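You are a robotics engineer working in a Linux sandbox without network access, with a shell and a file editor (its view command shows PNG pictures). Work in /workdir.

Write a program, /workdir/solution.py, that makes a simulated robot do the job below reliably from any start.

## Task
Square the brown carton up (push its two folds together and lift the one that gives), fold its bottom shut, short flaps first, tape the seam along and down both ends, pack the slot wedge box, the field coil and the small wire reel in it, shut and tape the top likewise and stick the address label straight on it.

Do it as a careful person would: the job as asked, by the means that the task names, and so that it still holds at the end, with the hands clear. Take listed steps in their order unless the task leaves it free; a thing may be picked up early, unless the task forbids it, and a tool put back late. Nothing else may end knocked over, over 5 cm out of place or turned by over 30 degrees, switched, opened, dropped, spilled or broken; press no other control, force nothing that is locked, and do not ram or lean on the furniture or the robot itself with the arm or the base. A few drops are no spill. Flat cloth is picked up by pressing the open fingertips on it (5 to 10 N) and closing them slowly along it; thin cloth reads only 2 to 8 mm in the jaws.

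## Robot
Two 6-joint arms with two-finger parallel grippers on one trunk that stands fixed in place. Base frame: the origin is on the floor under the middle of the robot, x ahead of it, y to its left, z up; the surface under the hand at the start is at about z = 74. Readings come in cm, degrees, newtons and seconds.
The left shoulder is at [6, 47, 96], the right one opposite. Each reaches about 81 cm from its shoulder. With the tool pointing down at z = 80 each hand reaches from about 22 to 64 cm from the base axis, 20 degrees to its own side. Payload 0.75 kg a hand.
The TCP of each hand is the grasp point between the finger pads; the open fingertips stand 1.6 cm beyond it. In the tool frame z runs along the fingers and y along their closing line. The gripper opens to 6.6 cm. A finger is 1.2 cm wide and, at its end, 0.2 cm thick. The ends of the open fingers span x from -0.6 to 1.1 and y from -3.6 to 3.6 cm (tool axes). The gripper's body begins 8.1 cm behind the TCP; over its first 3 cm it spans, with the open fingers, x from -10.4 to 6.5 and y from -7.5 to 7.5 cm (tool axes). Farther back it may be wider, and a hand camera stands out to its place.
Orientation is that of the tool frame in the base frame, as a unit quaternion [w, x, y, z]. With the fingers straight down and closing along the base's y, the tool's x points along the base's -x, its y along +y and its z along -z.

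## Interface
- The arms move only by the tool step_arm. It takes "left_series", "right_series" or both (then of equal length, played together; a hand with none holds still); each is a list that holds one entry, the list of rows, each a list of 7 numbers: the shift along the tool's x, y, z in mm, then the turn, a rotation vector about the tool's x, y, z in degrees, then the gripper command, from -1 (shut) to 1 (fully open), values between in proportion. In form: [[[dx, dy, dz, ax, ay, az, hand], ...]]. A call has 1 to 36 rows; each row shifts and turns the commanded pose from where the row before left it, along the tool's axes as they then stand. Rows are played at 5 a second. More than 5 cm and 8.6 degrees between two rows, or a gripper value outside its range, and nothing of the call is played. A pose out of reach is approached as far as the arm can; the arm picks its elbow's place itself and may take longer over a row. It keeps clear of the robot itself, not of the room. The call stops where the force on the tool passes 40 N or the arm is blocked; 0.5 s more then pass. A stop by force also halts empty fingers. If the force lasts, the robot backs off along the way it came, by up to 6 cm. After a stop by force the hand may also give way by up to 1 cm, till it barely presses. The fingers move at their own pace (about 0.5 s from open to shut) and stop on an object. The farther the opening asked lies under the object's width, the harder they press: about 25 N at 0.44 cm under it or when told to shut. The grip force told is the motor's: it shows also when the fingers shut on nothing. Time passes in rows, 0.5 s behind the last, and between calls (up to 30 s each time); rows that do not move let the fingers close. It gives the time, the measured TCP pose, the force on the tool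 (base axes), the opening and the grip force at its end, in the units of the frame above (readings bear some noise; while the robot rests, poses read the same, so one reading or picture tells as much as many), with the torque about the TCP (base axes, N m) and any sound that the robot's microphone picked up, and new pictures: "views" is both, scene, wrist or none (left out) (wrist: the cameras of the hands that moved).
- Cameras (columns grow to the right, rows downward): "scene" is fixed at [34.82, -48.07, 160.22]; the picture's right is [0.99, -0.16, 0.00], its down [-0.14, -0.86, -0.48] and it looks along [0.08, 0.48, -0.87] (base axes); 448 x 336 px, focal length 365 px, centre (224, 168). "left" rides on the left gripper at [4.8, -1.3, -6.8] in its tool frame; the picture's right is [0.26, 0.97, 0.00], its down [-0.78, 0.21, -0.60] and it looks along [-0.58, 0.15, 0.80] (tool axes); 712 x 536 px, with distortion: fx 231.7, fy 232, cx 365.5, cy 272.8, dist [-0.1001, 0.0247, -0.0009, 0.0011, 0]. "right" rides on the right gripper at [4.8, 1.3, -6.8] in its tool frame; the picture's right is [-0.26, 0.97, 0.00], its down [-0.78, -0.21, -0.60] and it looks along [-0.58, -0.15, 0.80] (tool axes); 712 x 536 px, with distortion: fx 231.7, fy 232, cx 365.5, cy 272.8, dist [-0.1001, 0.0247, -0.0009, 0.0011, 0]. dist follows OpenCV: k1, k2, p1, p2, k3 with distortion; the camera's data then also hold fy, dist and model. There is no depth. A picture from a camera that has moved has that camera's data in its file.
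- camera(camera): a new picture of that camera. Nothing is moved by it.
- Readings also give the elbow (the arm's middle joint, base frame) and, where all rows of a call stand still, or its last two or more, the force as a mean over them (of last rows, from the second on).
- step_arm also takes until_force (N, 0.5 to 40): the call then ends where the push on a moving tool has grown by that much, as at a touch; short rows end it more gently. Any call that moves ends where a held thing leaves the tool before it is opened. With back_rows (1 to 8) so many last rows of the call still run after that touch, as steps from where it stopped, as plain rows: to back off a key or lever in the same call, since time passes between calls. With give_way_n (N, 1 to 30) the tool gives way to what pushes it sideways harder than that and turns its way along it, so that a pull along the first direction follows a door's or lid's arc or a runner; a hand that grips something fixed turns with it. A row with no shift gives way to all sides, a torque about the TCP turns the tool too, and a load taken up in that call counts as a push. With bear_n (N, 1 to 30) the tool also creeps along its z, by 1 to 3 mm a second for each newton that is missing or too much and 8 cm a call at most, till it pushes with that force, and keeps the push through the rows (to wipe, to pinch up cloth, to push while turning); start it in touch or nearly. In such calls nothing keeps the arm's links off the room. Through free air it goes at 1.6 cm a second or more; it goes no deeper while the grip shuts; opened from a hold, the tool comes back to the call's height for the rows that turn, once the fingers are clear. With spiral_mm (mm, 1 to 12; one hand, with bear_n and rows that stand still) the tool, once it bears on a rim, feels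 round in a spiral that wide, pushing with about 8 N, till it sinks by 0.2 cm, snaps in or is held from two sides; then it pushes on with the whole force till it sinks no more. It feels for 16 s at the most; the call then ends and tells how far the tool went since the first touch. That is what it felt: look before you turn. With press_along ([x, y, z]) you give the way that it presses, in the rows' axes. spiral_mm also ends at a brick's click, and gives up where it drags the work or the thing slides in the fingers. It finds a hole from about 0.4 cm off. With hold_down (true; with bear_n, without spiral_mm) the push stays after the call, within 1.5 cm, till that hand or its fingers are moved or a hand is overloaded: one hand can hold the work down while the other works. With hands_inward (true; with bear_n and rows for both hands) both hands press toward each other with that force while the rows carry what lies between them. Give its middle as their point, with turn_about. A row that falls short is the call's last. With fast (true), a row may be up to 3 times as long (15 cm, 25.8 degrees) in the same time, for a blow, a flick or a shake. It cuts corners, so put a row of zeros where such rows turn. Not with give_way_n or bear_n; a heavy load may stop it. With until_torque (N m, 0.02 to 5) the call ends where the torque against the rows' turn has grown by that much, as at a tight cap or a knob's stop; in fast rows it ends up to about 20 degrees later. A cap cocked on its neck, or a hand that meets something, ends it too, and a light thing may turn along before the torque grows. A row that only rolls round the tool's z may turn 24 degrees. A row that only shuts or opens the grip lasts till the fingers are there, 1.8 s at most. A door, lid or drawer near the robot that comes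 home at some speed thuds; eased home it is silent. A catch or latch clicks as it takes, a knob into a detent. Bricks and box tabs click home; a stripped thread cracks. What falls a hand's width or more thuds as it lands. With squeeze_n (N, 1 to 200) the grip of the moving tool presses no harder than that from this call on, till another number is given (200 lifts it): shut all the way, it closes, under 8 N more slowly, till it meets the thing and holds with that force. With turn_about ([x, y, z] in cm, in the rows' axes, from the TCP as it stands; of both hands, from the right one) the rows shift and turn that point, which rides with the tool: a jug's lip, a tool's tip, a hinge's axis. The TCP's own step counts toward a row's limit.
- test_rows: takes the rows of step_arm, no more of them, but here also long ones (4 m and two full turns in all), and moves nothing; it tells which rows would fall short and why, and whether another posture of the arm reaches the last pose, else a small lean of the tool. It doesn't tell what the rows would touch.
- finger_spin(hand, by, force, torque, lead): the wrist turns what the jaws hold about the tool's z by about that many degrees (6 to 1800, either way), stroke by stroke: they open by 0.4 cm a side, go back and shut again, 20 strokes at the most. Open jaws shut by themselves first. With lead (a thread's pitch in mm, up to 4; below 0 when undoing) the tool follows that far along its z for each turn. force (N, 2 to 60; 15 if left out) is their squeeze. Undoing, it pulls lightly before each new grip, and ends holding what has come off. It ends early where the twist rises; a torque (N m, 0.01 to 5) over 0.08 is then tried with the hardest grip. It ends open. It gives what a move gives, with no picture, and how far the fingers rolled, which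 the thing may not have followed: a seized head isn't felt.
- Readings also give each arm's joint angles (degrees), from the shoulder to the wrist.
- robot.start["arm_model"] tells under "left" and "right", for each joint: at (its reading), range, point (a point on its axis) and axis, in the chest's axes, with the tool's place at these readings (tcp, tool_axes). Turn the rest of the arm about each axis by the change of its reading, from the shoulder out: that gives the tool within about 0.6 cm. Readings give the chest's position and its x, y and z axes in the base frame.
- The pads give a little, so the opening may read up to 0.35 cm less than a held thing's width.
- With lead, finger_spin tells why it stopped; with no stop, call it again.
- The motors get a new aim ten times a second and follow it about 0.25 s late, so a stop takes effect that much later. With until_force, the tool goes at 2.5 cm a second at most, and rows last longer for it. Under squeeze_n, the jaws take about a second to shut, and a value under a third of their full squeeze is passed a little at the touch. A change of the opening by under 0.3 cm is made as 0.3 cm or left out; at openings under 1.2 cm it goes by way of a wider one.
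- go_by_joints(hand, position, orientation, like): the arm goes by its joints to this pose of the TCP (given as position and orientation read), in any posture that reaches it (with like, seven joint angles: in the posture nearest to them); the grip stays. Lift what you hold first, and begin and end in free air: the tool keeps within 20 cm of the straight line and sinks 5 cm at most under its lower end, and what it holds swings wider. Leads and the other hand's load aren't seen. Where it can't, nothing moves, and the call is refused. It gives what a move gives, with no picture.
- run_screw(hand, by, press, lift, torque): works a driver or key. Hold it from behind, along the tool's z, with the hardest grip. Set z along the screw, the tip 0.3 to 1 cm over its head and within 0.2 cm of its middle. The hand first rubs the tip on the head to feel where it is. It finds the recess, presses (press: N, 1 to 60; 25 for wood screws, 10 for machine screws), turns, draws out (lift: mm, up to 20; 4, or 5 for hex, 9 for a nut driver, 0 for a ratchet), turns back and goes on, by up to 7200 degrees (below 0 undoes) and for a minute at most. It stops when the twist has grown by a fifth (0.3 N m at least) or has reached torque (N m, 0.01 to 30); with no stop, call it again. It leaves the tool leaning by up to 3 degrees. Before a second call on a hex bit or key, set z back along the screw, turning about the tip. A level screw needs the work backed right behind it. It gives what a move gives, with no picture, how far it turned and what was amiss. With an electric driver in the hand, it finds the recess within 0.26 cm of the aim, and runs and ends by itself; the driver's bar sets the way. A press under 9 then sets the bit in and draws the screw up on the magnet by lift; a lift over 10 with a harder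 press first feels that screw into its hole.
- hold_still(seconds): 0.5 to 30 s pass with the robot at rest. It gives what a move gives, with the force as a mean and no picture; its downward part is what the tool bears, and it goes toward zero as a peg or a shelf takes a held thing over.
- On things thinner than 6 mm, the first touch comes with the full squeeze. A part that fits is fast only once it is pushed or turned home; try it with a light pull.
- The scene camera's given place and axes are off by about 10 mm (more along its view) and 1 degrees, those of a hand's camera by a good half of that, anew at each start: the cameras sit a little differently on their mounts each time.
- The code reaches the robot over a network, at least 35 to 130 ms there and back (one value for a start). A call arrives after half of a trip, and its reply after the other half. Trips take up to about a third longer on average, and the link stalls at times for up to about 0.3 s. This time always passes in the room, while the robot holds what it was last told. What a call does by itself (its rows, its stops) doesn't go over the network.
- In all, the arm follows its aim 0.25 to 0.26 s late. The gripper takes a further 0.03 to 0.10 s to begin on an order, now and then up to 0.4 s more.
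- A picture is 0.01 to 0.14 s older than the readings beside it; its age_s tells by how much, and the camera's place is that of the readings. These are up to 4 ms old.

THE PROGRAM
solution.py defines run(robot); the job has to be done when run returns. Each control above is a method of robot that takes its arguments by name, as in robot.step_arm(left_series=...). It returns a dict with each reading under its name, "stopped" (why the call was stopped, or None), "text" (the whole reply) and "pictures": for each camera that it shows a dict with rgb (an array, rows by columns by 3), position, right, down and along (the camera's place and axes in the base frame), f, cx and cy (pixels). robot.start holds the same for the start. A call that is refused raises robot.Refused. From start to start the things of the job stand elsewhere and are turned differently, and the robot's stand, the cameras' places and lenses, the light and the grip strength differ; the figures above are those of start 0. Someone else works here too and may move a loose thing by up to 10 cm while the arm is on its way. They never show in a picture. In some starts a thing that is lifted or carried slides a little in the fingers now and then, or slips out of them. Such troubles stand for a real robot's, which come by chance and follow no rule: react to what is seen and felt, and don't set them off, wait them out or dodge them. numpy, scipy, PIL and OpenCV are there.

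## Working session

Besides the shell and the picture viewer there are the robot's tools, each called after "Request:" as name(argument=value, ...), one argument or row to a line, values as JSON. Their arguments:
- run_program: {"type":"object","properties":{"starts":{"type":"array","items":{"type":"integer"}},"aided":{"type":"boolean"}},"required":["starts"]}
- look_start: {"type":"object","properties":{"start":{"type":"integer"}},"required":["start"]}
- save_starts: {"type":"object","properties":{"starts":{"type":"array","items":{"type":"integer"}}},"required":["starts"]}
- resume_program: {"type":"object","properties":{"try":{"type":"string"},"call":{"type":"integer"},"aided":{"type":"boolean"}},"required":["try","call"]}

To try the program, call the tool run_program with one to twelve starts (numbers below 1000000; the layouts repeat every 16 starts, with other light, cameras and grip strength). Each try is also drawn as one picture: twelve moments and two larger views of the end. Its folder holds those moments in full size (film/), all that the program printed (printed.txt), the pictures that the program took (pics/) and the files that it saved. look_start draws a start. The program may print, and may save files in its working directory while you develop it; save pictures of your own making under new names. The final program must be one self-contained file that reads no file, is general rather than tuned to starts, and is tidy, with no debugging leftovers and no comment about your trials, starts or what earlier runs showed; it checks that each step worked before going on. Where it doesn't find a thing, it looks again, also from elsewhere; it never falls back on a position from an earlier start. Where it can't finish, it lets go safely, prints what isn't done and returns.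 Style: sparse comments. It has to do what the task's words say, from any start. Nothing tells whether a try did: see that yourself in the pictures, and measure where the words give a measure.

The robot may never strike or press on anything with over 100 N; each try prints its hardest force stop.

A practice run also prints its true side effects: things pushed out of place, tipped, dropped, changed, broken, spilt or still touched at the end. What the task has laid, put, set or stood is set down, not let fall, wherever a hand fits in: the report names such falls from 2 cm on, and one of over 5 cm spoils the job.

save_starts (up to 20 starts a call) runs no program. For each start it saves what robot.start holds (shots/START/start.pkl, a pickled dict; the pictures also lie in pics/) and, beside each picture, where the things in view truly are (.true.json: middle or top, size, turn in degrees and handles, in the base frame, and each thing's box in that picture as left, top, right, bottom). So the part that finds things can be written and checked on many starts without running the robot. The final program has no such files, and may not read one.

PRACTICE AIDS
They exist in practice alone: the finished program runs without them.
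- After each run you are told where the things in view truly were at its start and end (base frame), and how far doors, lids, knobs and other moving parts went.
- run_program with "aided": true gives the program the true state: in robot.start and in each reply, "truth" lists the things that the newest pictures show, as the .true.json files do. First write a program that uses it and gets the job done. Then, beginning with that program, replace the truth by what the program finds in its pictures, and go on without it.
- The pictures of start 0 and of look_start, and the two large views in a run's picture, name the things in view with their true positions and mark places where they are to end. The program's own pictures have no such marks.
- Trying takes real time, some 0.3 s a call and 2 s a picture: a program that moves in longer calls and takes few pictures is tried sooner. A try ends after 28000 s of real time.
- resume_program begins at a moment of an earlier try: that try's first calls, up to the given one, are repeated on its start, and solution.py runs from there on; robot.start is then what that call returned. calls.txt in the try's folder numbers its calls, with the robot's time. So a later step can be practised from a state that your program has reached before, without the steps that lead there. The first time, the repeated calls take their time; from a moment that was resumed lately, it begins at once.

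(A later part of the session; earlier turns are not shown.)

View /workdir/tmp/a.png

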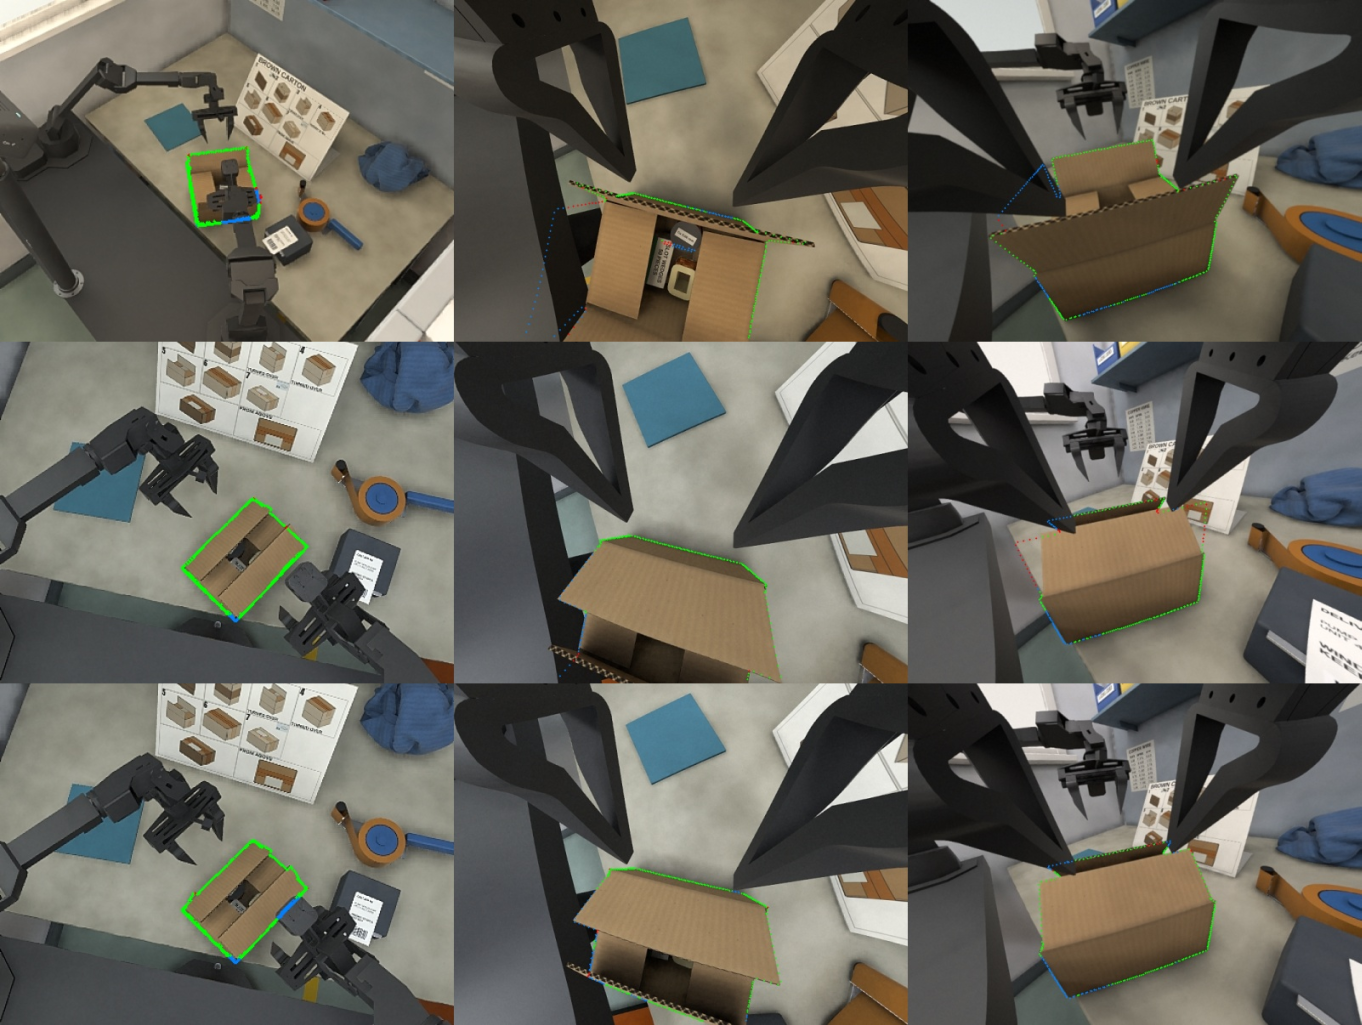

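```bash
cd /workdir; wc -l core.py vis.py job.py; cat core.py
```

```text
  422 core.py
  396 vis.py
  738 job.py
 1556 total
import re
import numpy as np
import cv2
from scipy.linalg import block_diag
from scipy.spatial.transform import Rotation

HANDS = ("left", "right")
X, Y, Z = np.eye(3)
DOWN = np.diag([-1.0, 1.0, -1.0])


class Failed(Exception):
    pass


# ---------------------------------------------------------------- geometry

def vec(*a):
    return np.array(a, float)


def cos(degrees):
    return np.cos(np.radians(degrees))


def sin(degrees):
    return np.sin(np.radians(degrees))


def unit(v):
    v = np.asarray(v, float)
    return v / np.linalg.norm(v)


def rot(axis, degrees):
    return Rotation.from_rotvec(unit(axis) * degrees, degrees=True).as_matrix()


def rotvec(R):
    return Rotation.from_matrix(R).as_rotvec(degrees=True)


def from_rotvec(v):
    return Rotation.from_rotvec(v, degrees=True).as_matrix()


def heading(v):
    return np.degrees(np.arctan2(v[1], v[0]))


def wrap(a, period=360.0):
    return (a + period / 2) % period - period / 2


def tool(z, y):
    """Tool axes with the fingers along z, closing as nearly as possible along y."""
    z = unit(z)
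    y = unit(y - z * np.dot(y, z))
    return np.column_stack([np.cross(y, z), y, z])


class Pose:
    """A place and axes; for a hand also the force it is to push with there."""

    def __init__(self, p=(0, 0, 0), R=np.eye(3), push=(0, 0, 0)):
        self.p, self.R, self.push = np.array(p, float), np.array(R, float), np.array(push, float)

    def pushing(self, force):
        return Pose(self.p, self.R, force)

    def __matmul__(self, o):
        if isinstance(o, Pose):
            return Pose(self.p + self.R @ o.p, self.R @ o.R)
        return self.p + np.asarray(o, float) @ self.R.T

    def __add__(self, shift):
        return Pose(self.p + shift, self.R, self.push)

    def __sub__(self, shift):
        return Pose(self.p - shift, self.R, self.push)

    def inv(self):
        return Pose(-self.R.T @ self.p, self.R.T)

    def back(self, cm):
        return self + self.R[:, 2] * -cm

    def turned(self, axis, degrees, about=None):
        about = self.p if about is None else about
        Q = rot(axis, degrees)
        return Pose(about + Q @ (self.p - about), Q @ self.R, self.push)

    def toward(self, o, t):
        return Pose(self.p + t * (o.p - self.p), self.R @ from_rotvec(t * rotvec(self.R.T @ o.R)),
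                    self.push + t * (o.push - self.push))

    def gap(self, o):
        return np.linalg.norm(o.p - self.p), np.linalg.norm(rotvec(self.R.T @ o.R))


def slipped(pose, slip, pivot):
    Q = from_rotvec(slip[3:])
    return Pose(pivot + slip[:3] + Q @ (pose.p - pivot), Q @ pose.R, pose.push)


# ---------------------------------------------------------------- arms

UPPER, UPPER_BEND, FORE, HAND_LEN = 30.59, 11.2, 30.0, 20.0
LIMITS = np.array([[-175, 175], [-104, 70], [2, 178], [-175, 175], [-105, 126], [-175, 175]], float)


def side(hand):
    return 1 if hand == "left" else -1


def shoulder(hand):
    return vec(6, 47 * side(hand), 96)


def joints_for(hand, pose, near=None):
    """Joint angles that reach the pose: those next to `near`, else with the wrist bent the usual way."""
    s = -side(hand)
    w = pose.p - HAND_LEN * pose.R[:, 2] - shoulder(hand)
    d = np.linalg.norm(w)
    if d > UPPER + FORE - 0.05:
        return None
    az = heading(w)
    slope = np.degrees(np.arctan2(np.hypot(w[0], w[1]), w[2]))
    a = np.degrees(np.arccos(np.clip((UPPER ** 2 + d * d - FORE ** 2) / (2 * UPPER * d), -1, 1)))
    b = np.degrees(np.arccos(np.clip((FORE ** 2 + d * d - UPPER ** 2) / (2 * FORE * d), -1, 1)))
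    q2 = slope - a - UPPER_BEND
    M = (rot(Z, az) @ rot(Y, slope + b)).T @ pose.R
    bend = np.degrees(np.arccos(np.clip(M[2, 2], -1, 1)))
    r1, r2 = heading(M[:, 2]), np.degrees(np.arctan2(M[2, 1], -M[2, 0]))
    both = [vec(s * az, q2, slope + b - q2, wrap(s * r1 + k), m * bend, wrap(s * r2 + k))
            for k, m in ((0, 1), (180, -1))]
    if near is None:
        return both[0]
    for q in both:
        q[[3, 5]] = near[[3, 5]] + wrap(q[[3, 5]] - near[[3, 5]])
    return min(both, key=lambda q: np.abs(q - near)[3:].sum())


def arm_frames(hand, q):
    """Tool pose, and each joint's axis and a point on it."""
    s = -side(hand)
    R1 = rot(Z, s * q[0])
    elbow = shoulder(hand) + UPPER * (R1 @ rot(Y, q[1] + UPPER_BEND))[:, 2]
    R3 = R1 @ rot(Y, q[1] + q[2])
    wrist = elbow + FORE * R3[:, 2]
    R5 = R3 @ rot(Z, s * q[3]) @ rot(Y, q[4])
    axes = np.array([s * Z, R1[:, 1], R1[:, 1], s * R3[:, 2], R5[:, 1], s * R5[:, 2]])
    points = np.array([shoulder(hand), shoulder(hand), elbow, wrist, wrist, wrist])
    return Pose(wrist + HAND_LEN * R5[:, 2], R5 @ rot(Z, s * q[5])), axes, points


def joint_room(q):
    return -99.0 if q is None else float(np.minimum(q - LIMITS[:, 0], LIMITS[:, 1] - q).min())


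def within_reach(hand, pose, point):
    """The pose, leaned toward the shoulder about that point of the tool where the arm is too short for it."""
    pivot = pose @ point
    axis = np.cross(pose.back(HAND_LEN).p - pivot, shoulder(hand) - pivot)
    for degrees in np.arange(0, 30, 0.5):
        leaned = pose.turned(axis, degrees, pivot)
        if np.linalg.norm(leaned.back(HAND_LEN).p - shoulder(hand)) < 59.8 and joints_for(hand, leaned)[1] < 68.5:
            return leaned
    return pose


def swing(hand, q0, goal):
    """Poses from the joints q0 to the goal: the TCP goes straight while the wrist joints turn evenly."""
    q1 = joints_for(hand, goal)
    if joint_room(q1) < 0:
        raise Failed(f"the {hand} hand cannot reach {np.round(goal.p)}")
    p0, way = arm_frames(hand, q0)[0].p, []
    for t in np.linspace(0, 1, 13)[1:-1]:
        q = q0 + t * (q1 - q0)
        for _ in range(6):
            pose, axes, points = arm_frames(hand, q)
            J = np.radians(np.cross(axes[:3], pose.p - points[:3]).T)
            q[:3] += np.linalg.solve(J.T @ J + 0.003 * np.eye(3), J.T @ (p0 + t * (goal.p - p0) - pose.p))
            q[2] = max(q[2], 22)
        way.append(arm_frames(hand, q)[0])
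    return way + [goal]


def grip_for(width):
    return float(np.clip(width / 3.3 - 1, -1, 1))


TIP = vec(0.3, 0, 1.6)
STICTION = vec(0.17, 0.62, 0.45, 0.17, 0.15, 0.13)
SAG = vec(0, 0.020, 0.023, 0.04, 0.035, 0.03)
GIVE = vec(0.787, 0.2, 0.2, 0.743, 0.35, 1.5) / 100


def command_for(hand, q, drift, push=(0, 0, 0), load=None):
    """The pose to ask for so that the soft joints, moving the ways in `drift`, come to rest at q."""
    pose, axes, points = arm_frames(hand, q)
    lever = np.einsum("ij,ij->i", axes, np.cross(pose @ vec(-1.5, 0, -11) - points, -Z))
    torque = np.einsum("ij,ij->i", axes, np.cross(pose @ (TIP if load is None else load[2]) - points, push))
    if load is not None:
        torque += np.einsum("ij,ij->i", axes, np.cross(pose @ load[1] - points, load[0] * Z))
    return arm_frames(hand, q + STICTION * drift - SAG * lever + GIVE * torque)[0]


def turning(axes, arms):
    """What turns about the axes do to a point at the end of the arms."""
    return np.vstack([np.radians(np.cross(axes, arms)).T, axes.T])


class Errors:
    """What the readings hide: the scene camera's place and, per arm, its joints' zeros, its seat and its camera."""
    AT = {"left": 6, "right": 24}

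    def __init__(self):
        arm = [0.7, 0.7, 0.7, 4, 2, 4] + [0.5, 0.5, 0.4, 0.6, 0.6, 0.8] + [0.5] * 6
        self.mean, self.spread = np.zeros(42), np.diag(vec(0.7, 0.7, 1, 0.7, 0.7, 0.7, *arm, *arm) ** 2)

    def on_tool(self, hand, q):
        pose, axes, points = arm_frames(hand, q)
        effect = np.zeros((6, 42))
        effect[:, self.AT[hand]:][:, :12] = np.hstack([turning(axes, pose.p - points), np.eye(6, 3),
                                                       turning(np.eye(3), pose.p - shoulder(hand))])
        return effect

    def on_camera(self, hand, pose, eye):
        effect = np.zeros((6, 42))
        effect[:, self.AT[hand] + 12:][:, :6] = np.hstack([np.eye(6, 3) @ pose.R, turning(pose.R.T, pose.p - eye)])
        return effect


class Rig:
    """Turns true poses into rows, making up for the readings' errors and the joints' sag and friction."""

    def __init__(self, robot):
        self.robot, self.last, self.errors = robot, robot.start, Errors()
        self.grip, self.heard = {h: 1.0 for h in HANDS}, []
        self.drift = {h: np.zeros(6) for h in HANDS}
        self.load = {h: None for h in HANDS}
        self.wanted = {h: self.read(h) for h in HANDS}
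        self.asked = {h: command_for(h, self.joints(h), 0) for h in HANDS}

    def read(self, hand):
        w, x, y, z = self.last[hand + "_orientation"]
        return Pose(self.last[hand + "_position"], Rotation.from_quat([x, y, z, w]).as_matrix())

    def joints(self, hand):
        return np.delete(np.array(self.last[hand + "_joint angles"], float), 2)

    def width(self, hand):
        return self.last[hand + "_gripper_width"]

    def truly(self, hand, pose):
        return slipped(pose, self.errors.on_tool(hand, self.joints(hand)) @ self.errors.mean, pose.p)

    def at(self, hand):
        return self.truly(hand, self.read(hand))

    def aim(self, hand):
        return self.truly(hand, self.wanted[hand])

    def touching(self, hand):
        """Where the hand has come to rest on something; further moves and pushes count from there."""
        self.wanted[hand] = self.read(hand).pushing(self.wanted[hand].push)
        return self.at(hand)

    def reachable(self, hand, pose):
        return within_reach(hand, pose, 0 * Z if self.load[hand] is None else self.load[hand][2])

    def as_read(self, hand, pose, near=None):
        """The reading at which the hand is truly at the pose, and its joints."""
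        q = joints_for(hand, self.reachable(hand, pose), near)
        for _ in range(2):
            if q is None:
                raise Failed(f"the {hand} hand cannot reach {np.round(pose.p)}")
            read = self.reachable(hand, slipped(pose, -self.errors.on_tool(hand, q) @ self.errors.mean, pose.p))
            q = joints_for(hand, read, q)
        return read, q

    def call(self, name, **kw):
        self.last = getattr(self.robot, name)(**kw)
        self.heard += re.findall("rip|snap", "".join(re.findall("heard:.*", self.last["text"])))
        return self.last

    def move(self, **kw):
        """Play waypoints (left=..., right=...): each a Pose, a grip value or (Pose, grip)."""
        ways = {}
        for h in [h for h in HANDS if h in kw]:
            items, ways[h] = kw.pop(h), []
            pose, grip, q = self.wanted[h], self.grip[h], self.joints(h)
            for item in items if isinstance(items, list) else [items]:
                for part in item if isinstance(item, tuple) else (item,):
                    if isinstance(part, Pose):
                        pose, q = self.as_read(h, part, q)
                    else:
                        grip = part
                ways[h].append((pose, grip))
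        return self.follow(ways, **kw)

    def follow(self, ways, speed=12.0, spin=32.0, rest=0, **kw):
        now = {h: (self.wanted[h], self.grip[h]) for h in ways}
        steps = {h: [] for h in ways}
        for i in range(max(map(len, ways.values()))):
            goal, n = {h: w[min(i, len(w) - 1)] for h, w in ways.items()}, 1
            for h in ways:
                cm, deg = now[h][0].gap(goal[h][0])
                newtons = np.linalg.norm(goal[h][0].push - now[h][0].push)
                n = max(n, int(np.ceil(max(cm * 5 / speed, deg * 5 / spin, newtons / 5) - 1e-6)))
            for h in ways:
                steps[h] += [(now[h][0].toward(goal[h][0], (k + 1) / n), goal[h][1]) for k in range(n)]
            now = goal
        rows = {h: self.compensate(h, steps[h] + [now[h]] * rest) for h in ways}
        total = len(next(iter(rows.values())))
        size = int(np.ceil(total / np.ceil(total / 36)))
        return all(self.play({h: r[i:i + size] for h, r in rows.items()}, **kw) for i in range(0, total, size))

    def wanted_joints(self, hand):
        q = joints_for(hand, self.wanted[hand], self.joints(hand))
        return self.joints(hand) if q is None else q

    def compensate(self, hand, steps):
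        q, drift, asked, out = self.wanted_joints(hand), self.drift[hand], self.asked[hand], []
        for pose, grip in steps:
            pose = self.reachable(hand, pose)
            new = joints_for(hand, pose, q)
            if joint_room(new) < 0:
                raise Failed(f"the {hand} hand cannot reach {np.round(pose.p)}")
            drift = np.clip(drift + (new - q) / 0.12, -1, 1)
            q, want = new, command_for(hand, new, drift, pose.push, self.load[hand])
            cm, deg = asked.gap(want)
            asked = asked.toward(want, 1 / max(1, cm / 4.95, deg / 8.5))
            out.append((asked, grip, pose, drift))
        return out

    def play(self, rows, **kw):
        for h, chunk in rows.items():
            poses = [self.asked[h]] + [row[0] for row in chunk]
            shifts = [a.inv() @ b for a, b in zip(poses, poses[1:])]
            kw[h + "_series"] = [[[float(v) for v in (*(10 * d.p), *rotvec(d.R), row[1])]
                                  for d, row in zip(shifts, chunk)]]
        reply = self.call("step_arm", views="none", **kw)
        cut = bool(reply["stopped"]) or "commanded pose" in reply["text"] or "out of reach" in reply["text"]
        for h, chunk in rows.items():
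            self.asked[h], self.grip[h], self.wanted[h], self.drift[h] = chunk[-1]
        if cut:
            self.learn(*rows, gain=1)
        return not cut

    def learn(self, *hands, gain=0.8):
        """In free air: take what is left of the error into the idea of the commanded pose."""
        for h in hands:
            q = joints_for(h, self.read(h), self.joints(h))
            q = self.joints(h) if q is None else q
            self.asked[h] = self.asked[h].toward(command_for(h, q, self.drift[h], load=self.load[h]), gain)
            self.wanted[h] = self.read(h)

    def settle(self, hands, tol):
        goals = {h: self.wanted[h] for h in hands}
        self.learn(*hands)
        for _ in range(3 if tol else 0):
            off = {h: [(g, self.grip[h])] for h, g in goals.items()
                   if self.read(h).gap(g)[0] > tol or self.read(h).gap(g)[1] > 5 * tol}
            if not off:
                break
            self.follow(off)
            self.learn(*off)

    def go(self, tol=None, **kw):
        """A move through free air; with tol, repeated until the readings are that near the goal."""
        done = self.move(**kw)
        self.settle([h for h in HANDS if h in kw], tol)
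        return done

    def travel(self, grip=None, tol=None, speed=20, **goals):
        """A free move that may turn the hands far."""
        ways = {h: [(pose, self.grip[h] if grip is None else grip)
                    for pose in swing(h, self.wanted_joints(h), self.as_read(h, goal)[0])] for h, goal in goals.items()}
        done = self.follow(ways, speed=speed, spin=38)
        self.settle(list(goals), tol)
        return done


# ---------------------------------------------------------------- cameras

class View:
    """One picture with its lens and place."""

    def __init__(self, pic):
        self.rgb = np.asarray(pic["rgb"])
        U, _, V = np.linalg.svd(np.column_stack([pic["right"], pic["down"], pic["along"]]))
        self.pose = Pose(pic["position"], U @ V)
        self.K = np.array([[pic["f"], 0, pic["cx"]], [0, pic.get("fy", pic["f"]), pic["cy"]], [0, 0, 1.0]])
        self.dist = np.array(pic.get("dist", np.zeros(5)), float)

    def project(self, points):
        c = self.pose.inv() @ points
        depth = np.maximum(c[..., 2], 1e-3)
        x, y = c[..., 0] / depth, c[..., 1] / depth
        k1, k2, p1, p2, k3 = self.dist
        r = np.minimum(x * x + y * y, 9.0)
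        s = 1 + r * (k1 + r * (k2 + r * k3))
        xd = x * s + 2 * p1 * x * y + p2 * (r + 2 * x * x)
        yd = y * s + p1 * (r + 2 * y * y) + 2 * p2 * x * y
        return np.stack([self.K[0, 2] + self.K[0, 0] * xd, self.K[1, 2] + self.K[1, 1] * yd], -1)

    def rays(self, pixels):
        pixels = np.asarray(pixels, float)
        xy = cv2.undistortPointsIter(pixels.reshape(-1, 1, 2), self.K, self.dist, None, None,
                                     (cv2.TERM_CRITERIA_COUNT, 25, 0)).reshape(-1, 2)
        d = np.column_stack([xy, np.ones(len(xy))]) @ self.pose.R.T
        return (d / np.linalg.norm(d, axis=1, keepdims=True)).reshape(pixels.shape[:-1] + (3,))

    def on_level(self, pixels, z):
        d = self.rays(pixels)
        return self.pose.p + d * ((z - self.pose.p[2]) / d[..., 2:])

    def sample(self, points, image=None):
        uv = np.clip(self.project(points), -1e4, 1e4).astype(np.float32)
        return cv2.remap(self.rgb if image is None else image, uv[..., 0], uv[..., 1], cv2.INTER_LINEAR)
```

```bash
cd /workdir; cat vis.py
```

```text
from core import *
from copy import copy
from itertools import product

TABLE, LABEL_HEIGHT = 74.0, 81.5


def ramp(v, lo, hi):
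    return np.clip((v - lo) / (hi - lo), 0, 1).astype(np.float32)


def tones(rgb):
    """Per pixel: warmth (red over blue), greenness and lightness, all logarithmic."""
    L = np.log(cv2.GaussianBlur(rgb.astype(np.float32), (0, 0), 0.7) + 6)
    return np.dstack([L[..., 0] - L[..., 2], L[..., 1] - (L[..., 0] + L[..., 2]) / 2, L.mean(2)])


def table_tone(view, tone, usual):
    """The table's tone in a view; once that camera's usual one is known, only its lightness is taken anew."""
    grid = np.stack(np.meshgrid(np.arange(24, 60, 0.5), np.arange(-55, 55, 0.5), [TABLE]), -1)[:, :, 0]
    s = view.sample(grid, tone).reshape(-1, 3)
    s = s[(s[:, 2] > np.log(75)) & (np.abs(s[:, 0] - 0.1) < 0.22)]
    if usual is None:
        usual = np.median(s, 0)
        for spread in (0.1, 0.05, 0.05):
            usual = np.median(s[np.linalg.norm(s[:, :2] - usual[:2], axis=1) < spread], 0)
    s = s[np.linalg.norm(s[:, :2] - usual[:2], axis=1) < 0.04]
    return vec(*usual[:2], np.median(s[:, 2])) if len(s) > 150 else usual


COLOURS = {
    "card": lambda w, g, l: ramp(w, 0.12, 0.28) * ramp(g, -0.16, -0.1),
    "orange": lambda w, g, l: ramp(w, 0.2, 0.5) * ramp(g, -0.16, -0.1),
    "blue": lambda w, g, l: ramp(-w, 0.3, 0.5) * ramp(-g, -0.1, -0.05),
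    "teal": lambda w, g, l: ramp(-w, 0.2, 0.5) * ramp(g, 0.02, 0.08) * ramp(-g, -0.3, -0.2),
    "green": lambda w, g, l: ramp(g, 0.17, 0.3),
    "cream": lambda w, g, l: ramp(w + 0.3 * l, 0.02, 0.11) * ramp(l, -0.2, -0.05) * ramp(-w, -0.35, -0.25),
    "white": lambda w, g, l: ramp(l - 1.5 * w, 0.08, 0.28) * ramp(w, -0.35, -0.22),
    "slate": lambda w, g, l: ramp(-l, 0.3, 0.6) * ramp(-w, -0.05, 0.05) * ramp(w, -0.55, -0.4),
    "dark": lambda w, g, l: ramp(-l, 0.55, 1.05),
    "coal": lambda w, g, l: ramp(-l, 0.45, 0.85) * ramp(w, -0.55, -0.38) * ramp(-w, -0.4, -0.2),
    "warm": lambda w, g, l: w,
    "none": lambda w, g, l: np.zeros_like(l),
    "hidden": lambda w, g, l: (((l < -0.75) & (w < 0.17) & (w > -0.4))
                               | ((l < -0.35) & (w < -0.07) & (w > -0.25))).astype(np.float32),
}


class Shot(View):
    """A view whose colours are taken against the table's and whose place a fit may correct."""

    def __init__(self, pic, white, effect, play, pivot=None):
        super().__init__(pic)
        self.told, self.maps, self.effect, self.play = self.pose, {}, effect, play
        self.pivot = self.pose.p if pivot is None else pivot
        tone = tones(self.rgb)
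        self.white = table_tone(self, tone, white)
        self.tone = tone - self.white
        self.correct(np.zeros(6))

    def correct(self, slip):
        self.slip, self.pose = np.array(slip, float), slipped(self.told, slip, self.pivot)

    def map(self, name):
        if name not in self.maps:
            self.maps[name] = COLOURS[name](*np.moveaxis(self.tone, 2, 0))
        return self.maps[name]

    def read(self, name, pixels, outside=0.0):
        uv = np.clip(pixels, -1e4, 1e4).astype(np.float32)
        return cv2.remap(self.map(name), uv[..., 0], uv[..., 1], cv2.INTER_LINEAR, borderValue=outside)

    def tape_sign(self, top, place):
        """How much warmer in tone the middle of the seam is at that place than the card on both sides."""
        flat = place[2] == 0
        if (self.pose.p - top @ place) @ (Z if flat else top.R[:, 0] * np.sign(place[0])) < 2:
            return 0.0
        tones = []
        for across in ((-1.4, -0.8, 0.8, 1.4), (-5.5, -4.5, 4.5, 5.5)):
            points = [[place + n * Y + d * (X if flat else Z) for n in across] for d in (-0.3, 0, 0.3)]
            uv = self.project(top @ points)
            card = self.read("card", uv) > 0.5
            tones.append(np.median(self.read("warm", uv)[card]) if card.sum() > 4 else np.nan)
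        return float(np.nan_to_num(tones[0] - tones[1]))


class Outline:
    """Points along the border that some faces of one colour have in a view."""

    def __init__(self, shot, faces, step):
        corners = np.concatenate(faces)
        a = np.arange(len(corners))
        starts = np.cumsum([0] + [len(f) for f in faces])
        b = np.concatenate([np.roll(a[i:j], -1) for i, j in zip(starts, starts[1:])])
        lengths = np.linalg.norm(corners[a] - corners[b], axis=1)
        count = np.ceil(lengths / step + 1e-6).astype(int)
        self.a, self.b = np.repeat(a, count), np.repeat(b, count)
        self.t = np.concatenate([(np.arange(n) + 0.5) / n for n in count])[:, None]
        rim = shot.project(self.points(faces, self.t - 0.5 / np.repeat(count, count)[:, None]))
        mask = np.zeros(shot.rgb.shape[:2], np.uint8)
        for i, j in zip(starts, starts[1:]):
            ring = rim[(self.a >= i) & (self.a < j)]
            cv2.fillPoly(mask, [np.int32(np.clip(ring, -3000, 3000) * 8)], 255, shift=3)
        points = self.points(faces)
        uv = shot.project(points)
        along = shot.project(self.points(faces, self.t + 0.01)) - uv
        normal = along[:, ::-1] * (1, -1) / (np.linalg.norm(along, axis=1, keepdims=True) + 1e-9)
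        probe = np.float32(np.clip(uv[:, None] + normal[:, None] * vec(-2.5, 2.5)[:, None], -1e4, 1e4))
        one, other = cv2.remap(mask, probe[..., 0], probe[..., 1], cv2.INTER_NEAREST).T > 0
        depth = (shot.pose.inv() @ points)[:, 2]
        keep = (one != other) & (depth > 2) & np.all((uv > 5) & (uv < vec(*mask.shape[::-1]) - 6), 1)
        self.normal = (normal * np.where(one, 1, -1)[:, None])[keep]
        self.a, self.b, self.t, self.uv = self.a[keep], self.b[keep], self.t[keep], uv[keep]
        self.share = np.repeat(lengths / count / step, count)[keep]
        self.scale = shot.K[0, 0] / np.linalg.norm(points[keep] - shot.pose.p, axis=1)

    def points(self, faces, t=None):
        corners, t = np.concatenate(faces), self.t if t is None else t
        return corners[self.a] * (1 - t) + corners[self.b] * t

    def match(self, shot, colour, reach, hidden):
        """Pixels from each point to the colour's edge, whether one was found, and whether it could be seen."""
        w, most = 3, int(min(60, reach * self.scale.max())) + 2
        line = self.uv[:, None] + self.normal[:, None] * np.arange(-most - w + 0.5, most + w + 3)[:, None]
        total = np.pad(np.cumsum(shot.read(colour, line), 1), ((0, 0), (1, 0)))
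        blind = np.pad(np.cumsum(shot.read(hidden, line, 1.0), 1), ((0, 0), (1, 0)))
        at = np.arange(w, 2 * most + w + 1)
        off = (at - most - w) / (reach * self.scale[:, None] + 2)
        step = (2 * total[:, at] - total[:, at - w] - total[:, at + w]) / w
        step[(blind[:, at + w + 3] - blind[:, at] > 2.5) | (np.abs(off) > 1)] = 0
        rows, best = np.arange(len(line)), np.argmax(step - 0.3 * off ** 2, 1)
        shift = best - most - w + total[rows, best + 2 * w] - total[rows, best]
        found = step[rows, best] > 0.5
        return shift, found, found | (blind[:, most + 2 * w + 3] - blind[:, most] < 2.5)


def search(shots, model, values, radius, turns, cell):
    """The place (values[:3]: x, y, turn) within radius where the model's outline fits the views best."""
    grid = np.stack(np.meshgrid(*[np.arange(-int(radius / cell), radius / cell + 0.01) * cell] * 2, [0]), -1).reshape(-1, 3)
    best = (-np.inf, values)
    for turn in turns:
        tried = values + np.eye(len(values))[2] * turn
        score = -0.02 * np.linalg.norm(grid, axis=1) ** 2 / radius - 0.005 * abs(turn)
        for shot, (faces, colour, hidden) in product(shots, model(tried)):
            line = Outline(shot, faces, 2 * cell)
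            if len(line.t):
                uv = shot.project(line.points(faces) + grid[:, None])
                gap = line.normal * (0.8 * cell * line.scale[:, None] + 1)
                clear = 1 - np.maximum(shot.read(hidden, uv - gap, 1.0), shot.read(hidden, uv + gap, 1.0))
                edge = shot.read(colour, uv - gap) - shot.read(colour, uv + gap)
                score = score + (clear * (edge - 0.2)) @ line.share
        if score.max() > best[0]:
            best = (score.max(), tried + np.pad(grid[score.argmax(), :2], (0, len(values) - 2)))
    return best


def align(shot, model, values):
    """Shift a view whose place is still doubtful so that the model lies on what it shows."""
    seen = search([shot], model, values, 6, range(-8, 9, 4), 0.7)[1]
    pose = placed(values) @ placed(seen).inv() @ shot.pose
    Q = pose.R @ shot.told.R.T
    shot.correct(np.r_[pose.p - shot.pivot - Q @ (shot.told.p - shot.pivot), rotvec(Q)])


def refine(shots, model, values, expected, doubt, slips, spread, reach):
    """Fit the model's values and the views' slips to the edges, both drawn toward what is expected of them."""
    values, free = np.array(values, float), np.flatnonzero(doubt)
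    prior = block_diag(np.diag(np.array(doubt, float)[free] ** -2), np.linalg.inv(spread))
    for reach in np.geomspace(reach, 0.45, 4 + int(2 * reach)):
        parts = model(values)
        nudged = [model(values + 0.05 * np.eye(len(values))[i]) for i in free]
        rows, misses, grades = [np.zeros((0, len(prior)))], [np.zeros(0)], []
        for k, shot in enumerate(shots):
            good = visible = 0
            for j, (faces, colour, hidden) in enumerate(parts):
                line = Outline(shot, faces, 0.6)
                if not len(line.t):
                    continue
                shift, found, seen = line.match(shot, colour, reach, hidden)
                across = lambda points: ((shot.project(points) - line.uv) * line.normal).sum(1) / 0.05
                J, points, slip = np.zeros((len(shift), len(prior))), line.points(faces), shot.slip
                for i, other in enumerate(nudged):
                    J[:, i] = across(line.points(other[j][0]))
                for i in range(6):
                    shot.correct(slip + 0.05 * np.eye(6)[i])
                    J[:, len(free) + 6 * k + i] = across(points)
                shot.correct(slip)
                noise = 0.25 * line.scale + 1.2
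                rows.append((J / noise[:, None])[found])
                misses.append((shift / noise)[found])
                good, visible = good + (found & (np.abs(shift) < 1.3 * noise)).sum(), visible + seen.sum()
            grades.append((good, visible))
        J, miss, step = np.vstack(rows), np.concatenate(misses), np.zeros(len(prior))
        pull = np.concatenate([(expected - values)[free], slips - np.concatenate([s.slip for s in shots])])
        for soft in (4 * reach, 2 * reach, 1.3 * reach, 1.3 * reach):
            trust = 1 / (1 + ((miss - J @ step) / soft) ** 2)
            known = J.T @ (J * trust[:, None]) + prior
            step = np.linalg.solve(known, J.T @ (miss * trust) + prior @ pull)
        values[free] += step[:len(free)]
        for k, shot in enumerate(shots):
            shot.correct(shot.slip + step[len(free) + 6 * k:][:6])
    return values, np.array(grades), np.linalg.inv(known)[len(free):, len(free):]


class Fit:
    """A model laid on some shots. Kept, it also teaches the calibration."""

    def __init__(self, errors, shots, model, values, doubt, expected=None, reach=2.0):
        self.errors, self.shots = errors, shots
        self.effect = np.vstack([s.effect for s in shots])
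        self.slips = self.effect @ errors.mean
        self.spread = self.effect @ errors.spread @ self.effect.T + np.diag(np.concatenate([s.play for s in shots]) ** 2)
        self.values, self.grades, self.left = refine(shots, model, values, values if expected is None else expected,
                                                     doubt, self.slips, self.spread, reach)
        self.change = np.concatenate([s.slip for s in shots]) - self.slips
        self.surprise = self.change @ np.linalg.solve(self.spread, self.change)
        self.count = self.grades[:, 0].sum()
        self.grade = self.count / max(self.grades[:, 1].sum(), 1)
        self.clearest = np.max(self.grades[:, 0] / np.maximum(self.grades[:, 1], 40))

    def keep(self):
        gain = self.errors.spread @ self.effect.T @ np.linalg.inv(self.spread)
        self.errors.mean = self.errors.mean + gain @ self.change
        self.errors.spread = self.errors.spread - gain @ (self.spread - self.left) @ gain.T
        return self.values


# ---------------------------------------------------------------- shapes

LONG, WIDE, HIGH, FLAP = 10.67, 7.67, 5.06, 7.6


def placed(values, z=0.0):
    return Pose((values[0], values[1], z), rot(Z, values[2]))


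def cuboid(lo, hi):
    c = np.array([[x, y, z] for x in (lo[0], hi[0]) for y in (lo[1], hi[1]) for z in (lo[2], hi[2])])
    return [c[list(i)] for i in ((0, 1, 3, 2), (4, 5, 7, 6), (0, 1, 5, 4), (2, 3, 7, 6), (0, 2, 6, 4), (1, 3, 7, 5))]


def tube(skew, upper, lower):
    """Faces of the carton about its middle: x along it, z through it. Flaps (+x, +y, -x, -y): degrees inward."""
    long, wide = 10.5 * X + 0.3 * rot(Z, -skew)[:, 0], 7.5 * rot(Z, -skew)[:, 1] + 0.3 * Y
    ring = [long - wide, long + wide, wide - long, -long - wide]
    faces = []
    for i in range(4):
        a, b, high = ring[i], ring[(i + 1) % 4], HIGH if i % 2 else HIGH - 0.38
        faces.append(np.array([a - high * Z, b - high * Z, b + high * Z, a + high * Z]))
        along = unit(b - a)
        a, b = a + 0.45 * along, b - 0.45 * along
        for up, angles in ((Z, upper), (-Z, lower)):
            out = FLAP * (cos(angles[i]) * up + sin(angles[i]) * np.cross(Z, along))
            faces.append(np.array([a, b, b + out, a + out]) + high * up)
    return faces


def fingers(pose, width):
    faces = []
    for s in (-1, 1):
        tip, root = [[vec(0.3 + x * (0.56 + 0.23 * d), s * (width / 2 + y * d), 1.6 - d)
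                      for x, y in ((-1, 0.06), (1, 0.06), (1, 0.39), (-1, 0.39))] for d in (0.01, 3)]
        faces += [pose @ np.array([tip[i - 1], tip[i], root[i], root[i - 1]]) for i in range(4)]
    return lambda v: [(faces, "dark", "none")]


def flat_carton(v):
    """Its x runs from the right fold to the left one."""
    panels = ((18, -3, 0.1, 0.1, 12.7), (-3, -18, 0.1, 0.7, 12.35), (18, 3, 0.7, 1.25, 12.35), (3, -18, 1.25, 1.25, 12.7))
    return [([placed(v, TABLE) @ [[a, -w, low], [a, w, low], [b, w, high], [b, -w, high]]
              for a, b, low, high, w in panels], "card", "hidden")]


def lying_carton(v, lower=0):
    """Values: the middle and turn of the wall it lies on, and the skew. The end toward the robot is open."""
    frame = placed(v, TABLE + 0.35) @ Pose(7.5 * vec(sin(v[3]), 0, cos(v[3])), rot(X, -90))
    return [([frame @ f for f in tube(-v[3], [0] * 4, [lower] * 4)], "card", "hidden")]


def standing_carton(v, lower=0):
    """Values: x, y, turn, skew and the four upper flaps."""
    frame = placed(v, TABLE + HIGH + (0.15 if lower else FLAP + 0.05))
    return [([frame @ f for f in tube(v[3], v[4:8], [lower] * 4)], "card", "hidden")]


def disc(x, y, z, radius):
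    a = np.radians(np.arange(0, 360, 20))
    return np.column_stack([x + radius * np.cos(a), y + radius * np.sin(a), np.full(len(a), z)])


def drum(x, y, low, high, radius):
    a, b = disc(x, y, low, radius), disc(x, y, high, radius)
    return [a, b] + [np.array([a[i - 1], a[i], b[i], b[i - 1]]) for i in range(len(a))]


def plate(x0, x1, y0, y1, z):
    return np.array([[x0, y0, z], [x1, y0, z], [x1, y1, z], [x0, y1, z]])


def posed(frame, *parts):
    return [([frame @ f for f in faces], colour, hidden) for faces, colour, hidden in parts]


def board(v):
    return posed(placed(v, TABLE), ([plate(-8.7, 8.7, -9.15, 9.15, 0.5)], "teal", "hidden"))


def feeder(v):
    """About the middle of its label, x from the label's free end toward the feeder's back."""
    return posed(placed(v, LABEL_HEIGHT), ([plate(-5, 5, -3, 3, 0)], "white", "none"),
                 (cuboid((-2, -6, -7.5), (9.2, 6, -0.1)), "slate", "white"))


def gun_at(frame):
    """Its x runs toward the nose, its z along the roll's axle."""
    return posed(frame, (drum(3.55, 0.88, -2.3, 2.2, 5.4), "orange", "hidden"),
                 ([disc(3.55, 0.88, 2.3, 3.6)], "blue", "hidden"),
                 (cuboid((-15, -2.62, -1.35), (-2.6, -0.72, 1.35)), "blue", "hidden"))


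def lying_gun(v):
    return gun_at(placed(v, TABLE + 2.9))


def wedge_box(v, floor):
    return posed(placed(v, floor + 3), ([plate(-4.25, 4.25, -2.1, -0.95, 0)], "green", "hidden"),
                 ([plate(-4.25, 4.25, -0.95, 2.1, 0)], "white", "hidden"))


def coil(v, floor):
    top = disc(0, 0, 0, 0.9) @ rot(Z, 10)
    return posed(placed(v, floor + 3.2), ([top + np.sign(top.round(3)) * (1.7, 1.2, 0)], "cream", "hidden"))


def reel(v, floor):
    return posed(placed(v, floor + 3.8), ([disc(0, 0, 0, 2.6)], "coal", "none"),
                 ([plate(-1.4, 1.4, -0.5, 0.5, 0)], "white", "none"))


def label_at(frame):
    return posed(frame, ([plate(-5, 5, -3, 3, 0)], "white", "hidden"))


# ---------------------------------------------------------------- looking

class Eyes(Rig):
    def __init__(self, robot):
        super().__init__(robot)
        self.white = {}

    def shot(self, camera, pic=None):
        pic = pic or self.robot.camera(camera=camera)["pictures"][camera]
        if camera == "scene":
            shot = Shot(pic, self.white.get(camera), np.eye(6, 42), np.full(6, 0.02))
        else:
            hand = self.read(camera)
            effect = self.errors.on_camera(camera, hand, vec(*pic["position"]))
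            shot = Shot(pic, self.white.get(camera), effect + self.errors.on_tool(camera, self.joints(camera)),
                        vec(0.15, 0.15, 0.15, 0.35, 0.35, 0.35), hand.p)
        self.white.setdefault(camera, shot.white)
        shot.correct(shot.effect @ self.errors.mean)
        return shot

    def shots(self, *cameras):
        return [self.shot(c) for c in cameras]

    def learn_mount(self, hand, shot):
        """Where the open fingers show tells how the camera sits on the hand."""
        view = copy(shot)
        view.effect, view.play = self.errors.on_camera(hand, self.read(hand), shot.told.p), np.full(6, 0.12)
        view.correct(view.effect @ self.errors.mean)
        fit = Fit(self.errors, [view], fingers(self.read(hand), self.width(hand)), np.zeros(1), [0], reach=1.5)
        if fit.grade > 0.6 and fit.surprise < 20:
            fit.keep()

    def match(self, shots, model, guesses, doubt, radius, turns, cell):
        for shot in shots:
            shot.correct(shot.effect @ self.errors.mean)
        rough = [s for s in shots if np.trace(s.effect @ self.errors.spread @ s.effect.T) > 12]
        values = max((search([s for s in shots if s not in rough] or shots, model, guess, radius, turns, cell)
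                      for guess in np.atleast_2d(np.array(guesses, float))), key=lambda found: found[0])[1]
        for shot in rough:
            align(shot, model, values)
        fit = Fit(self.errors, shots, model, values, doubt, reach=2.5 * cell)
        self.report(fit, model)
        return fit

    def find(self, shots, model, guesses, doubt, radius, turns, cell):
        """The model's values as the shots show them, or None."""
        fit = self.match(shots, model, guesses, doubt, radius, turns, cell)
        if (fit.grade < 0.6 and fit.clearest < 0.68) or fit.count < 15:
            return None
        return fit.keep() if fit.grade > 0.75 and fit.surprise < 8 + 7 * len(shots) else fit.values

    def report(self, fit, model):
        pass
```

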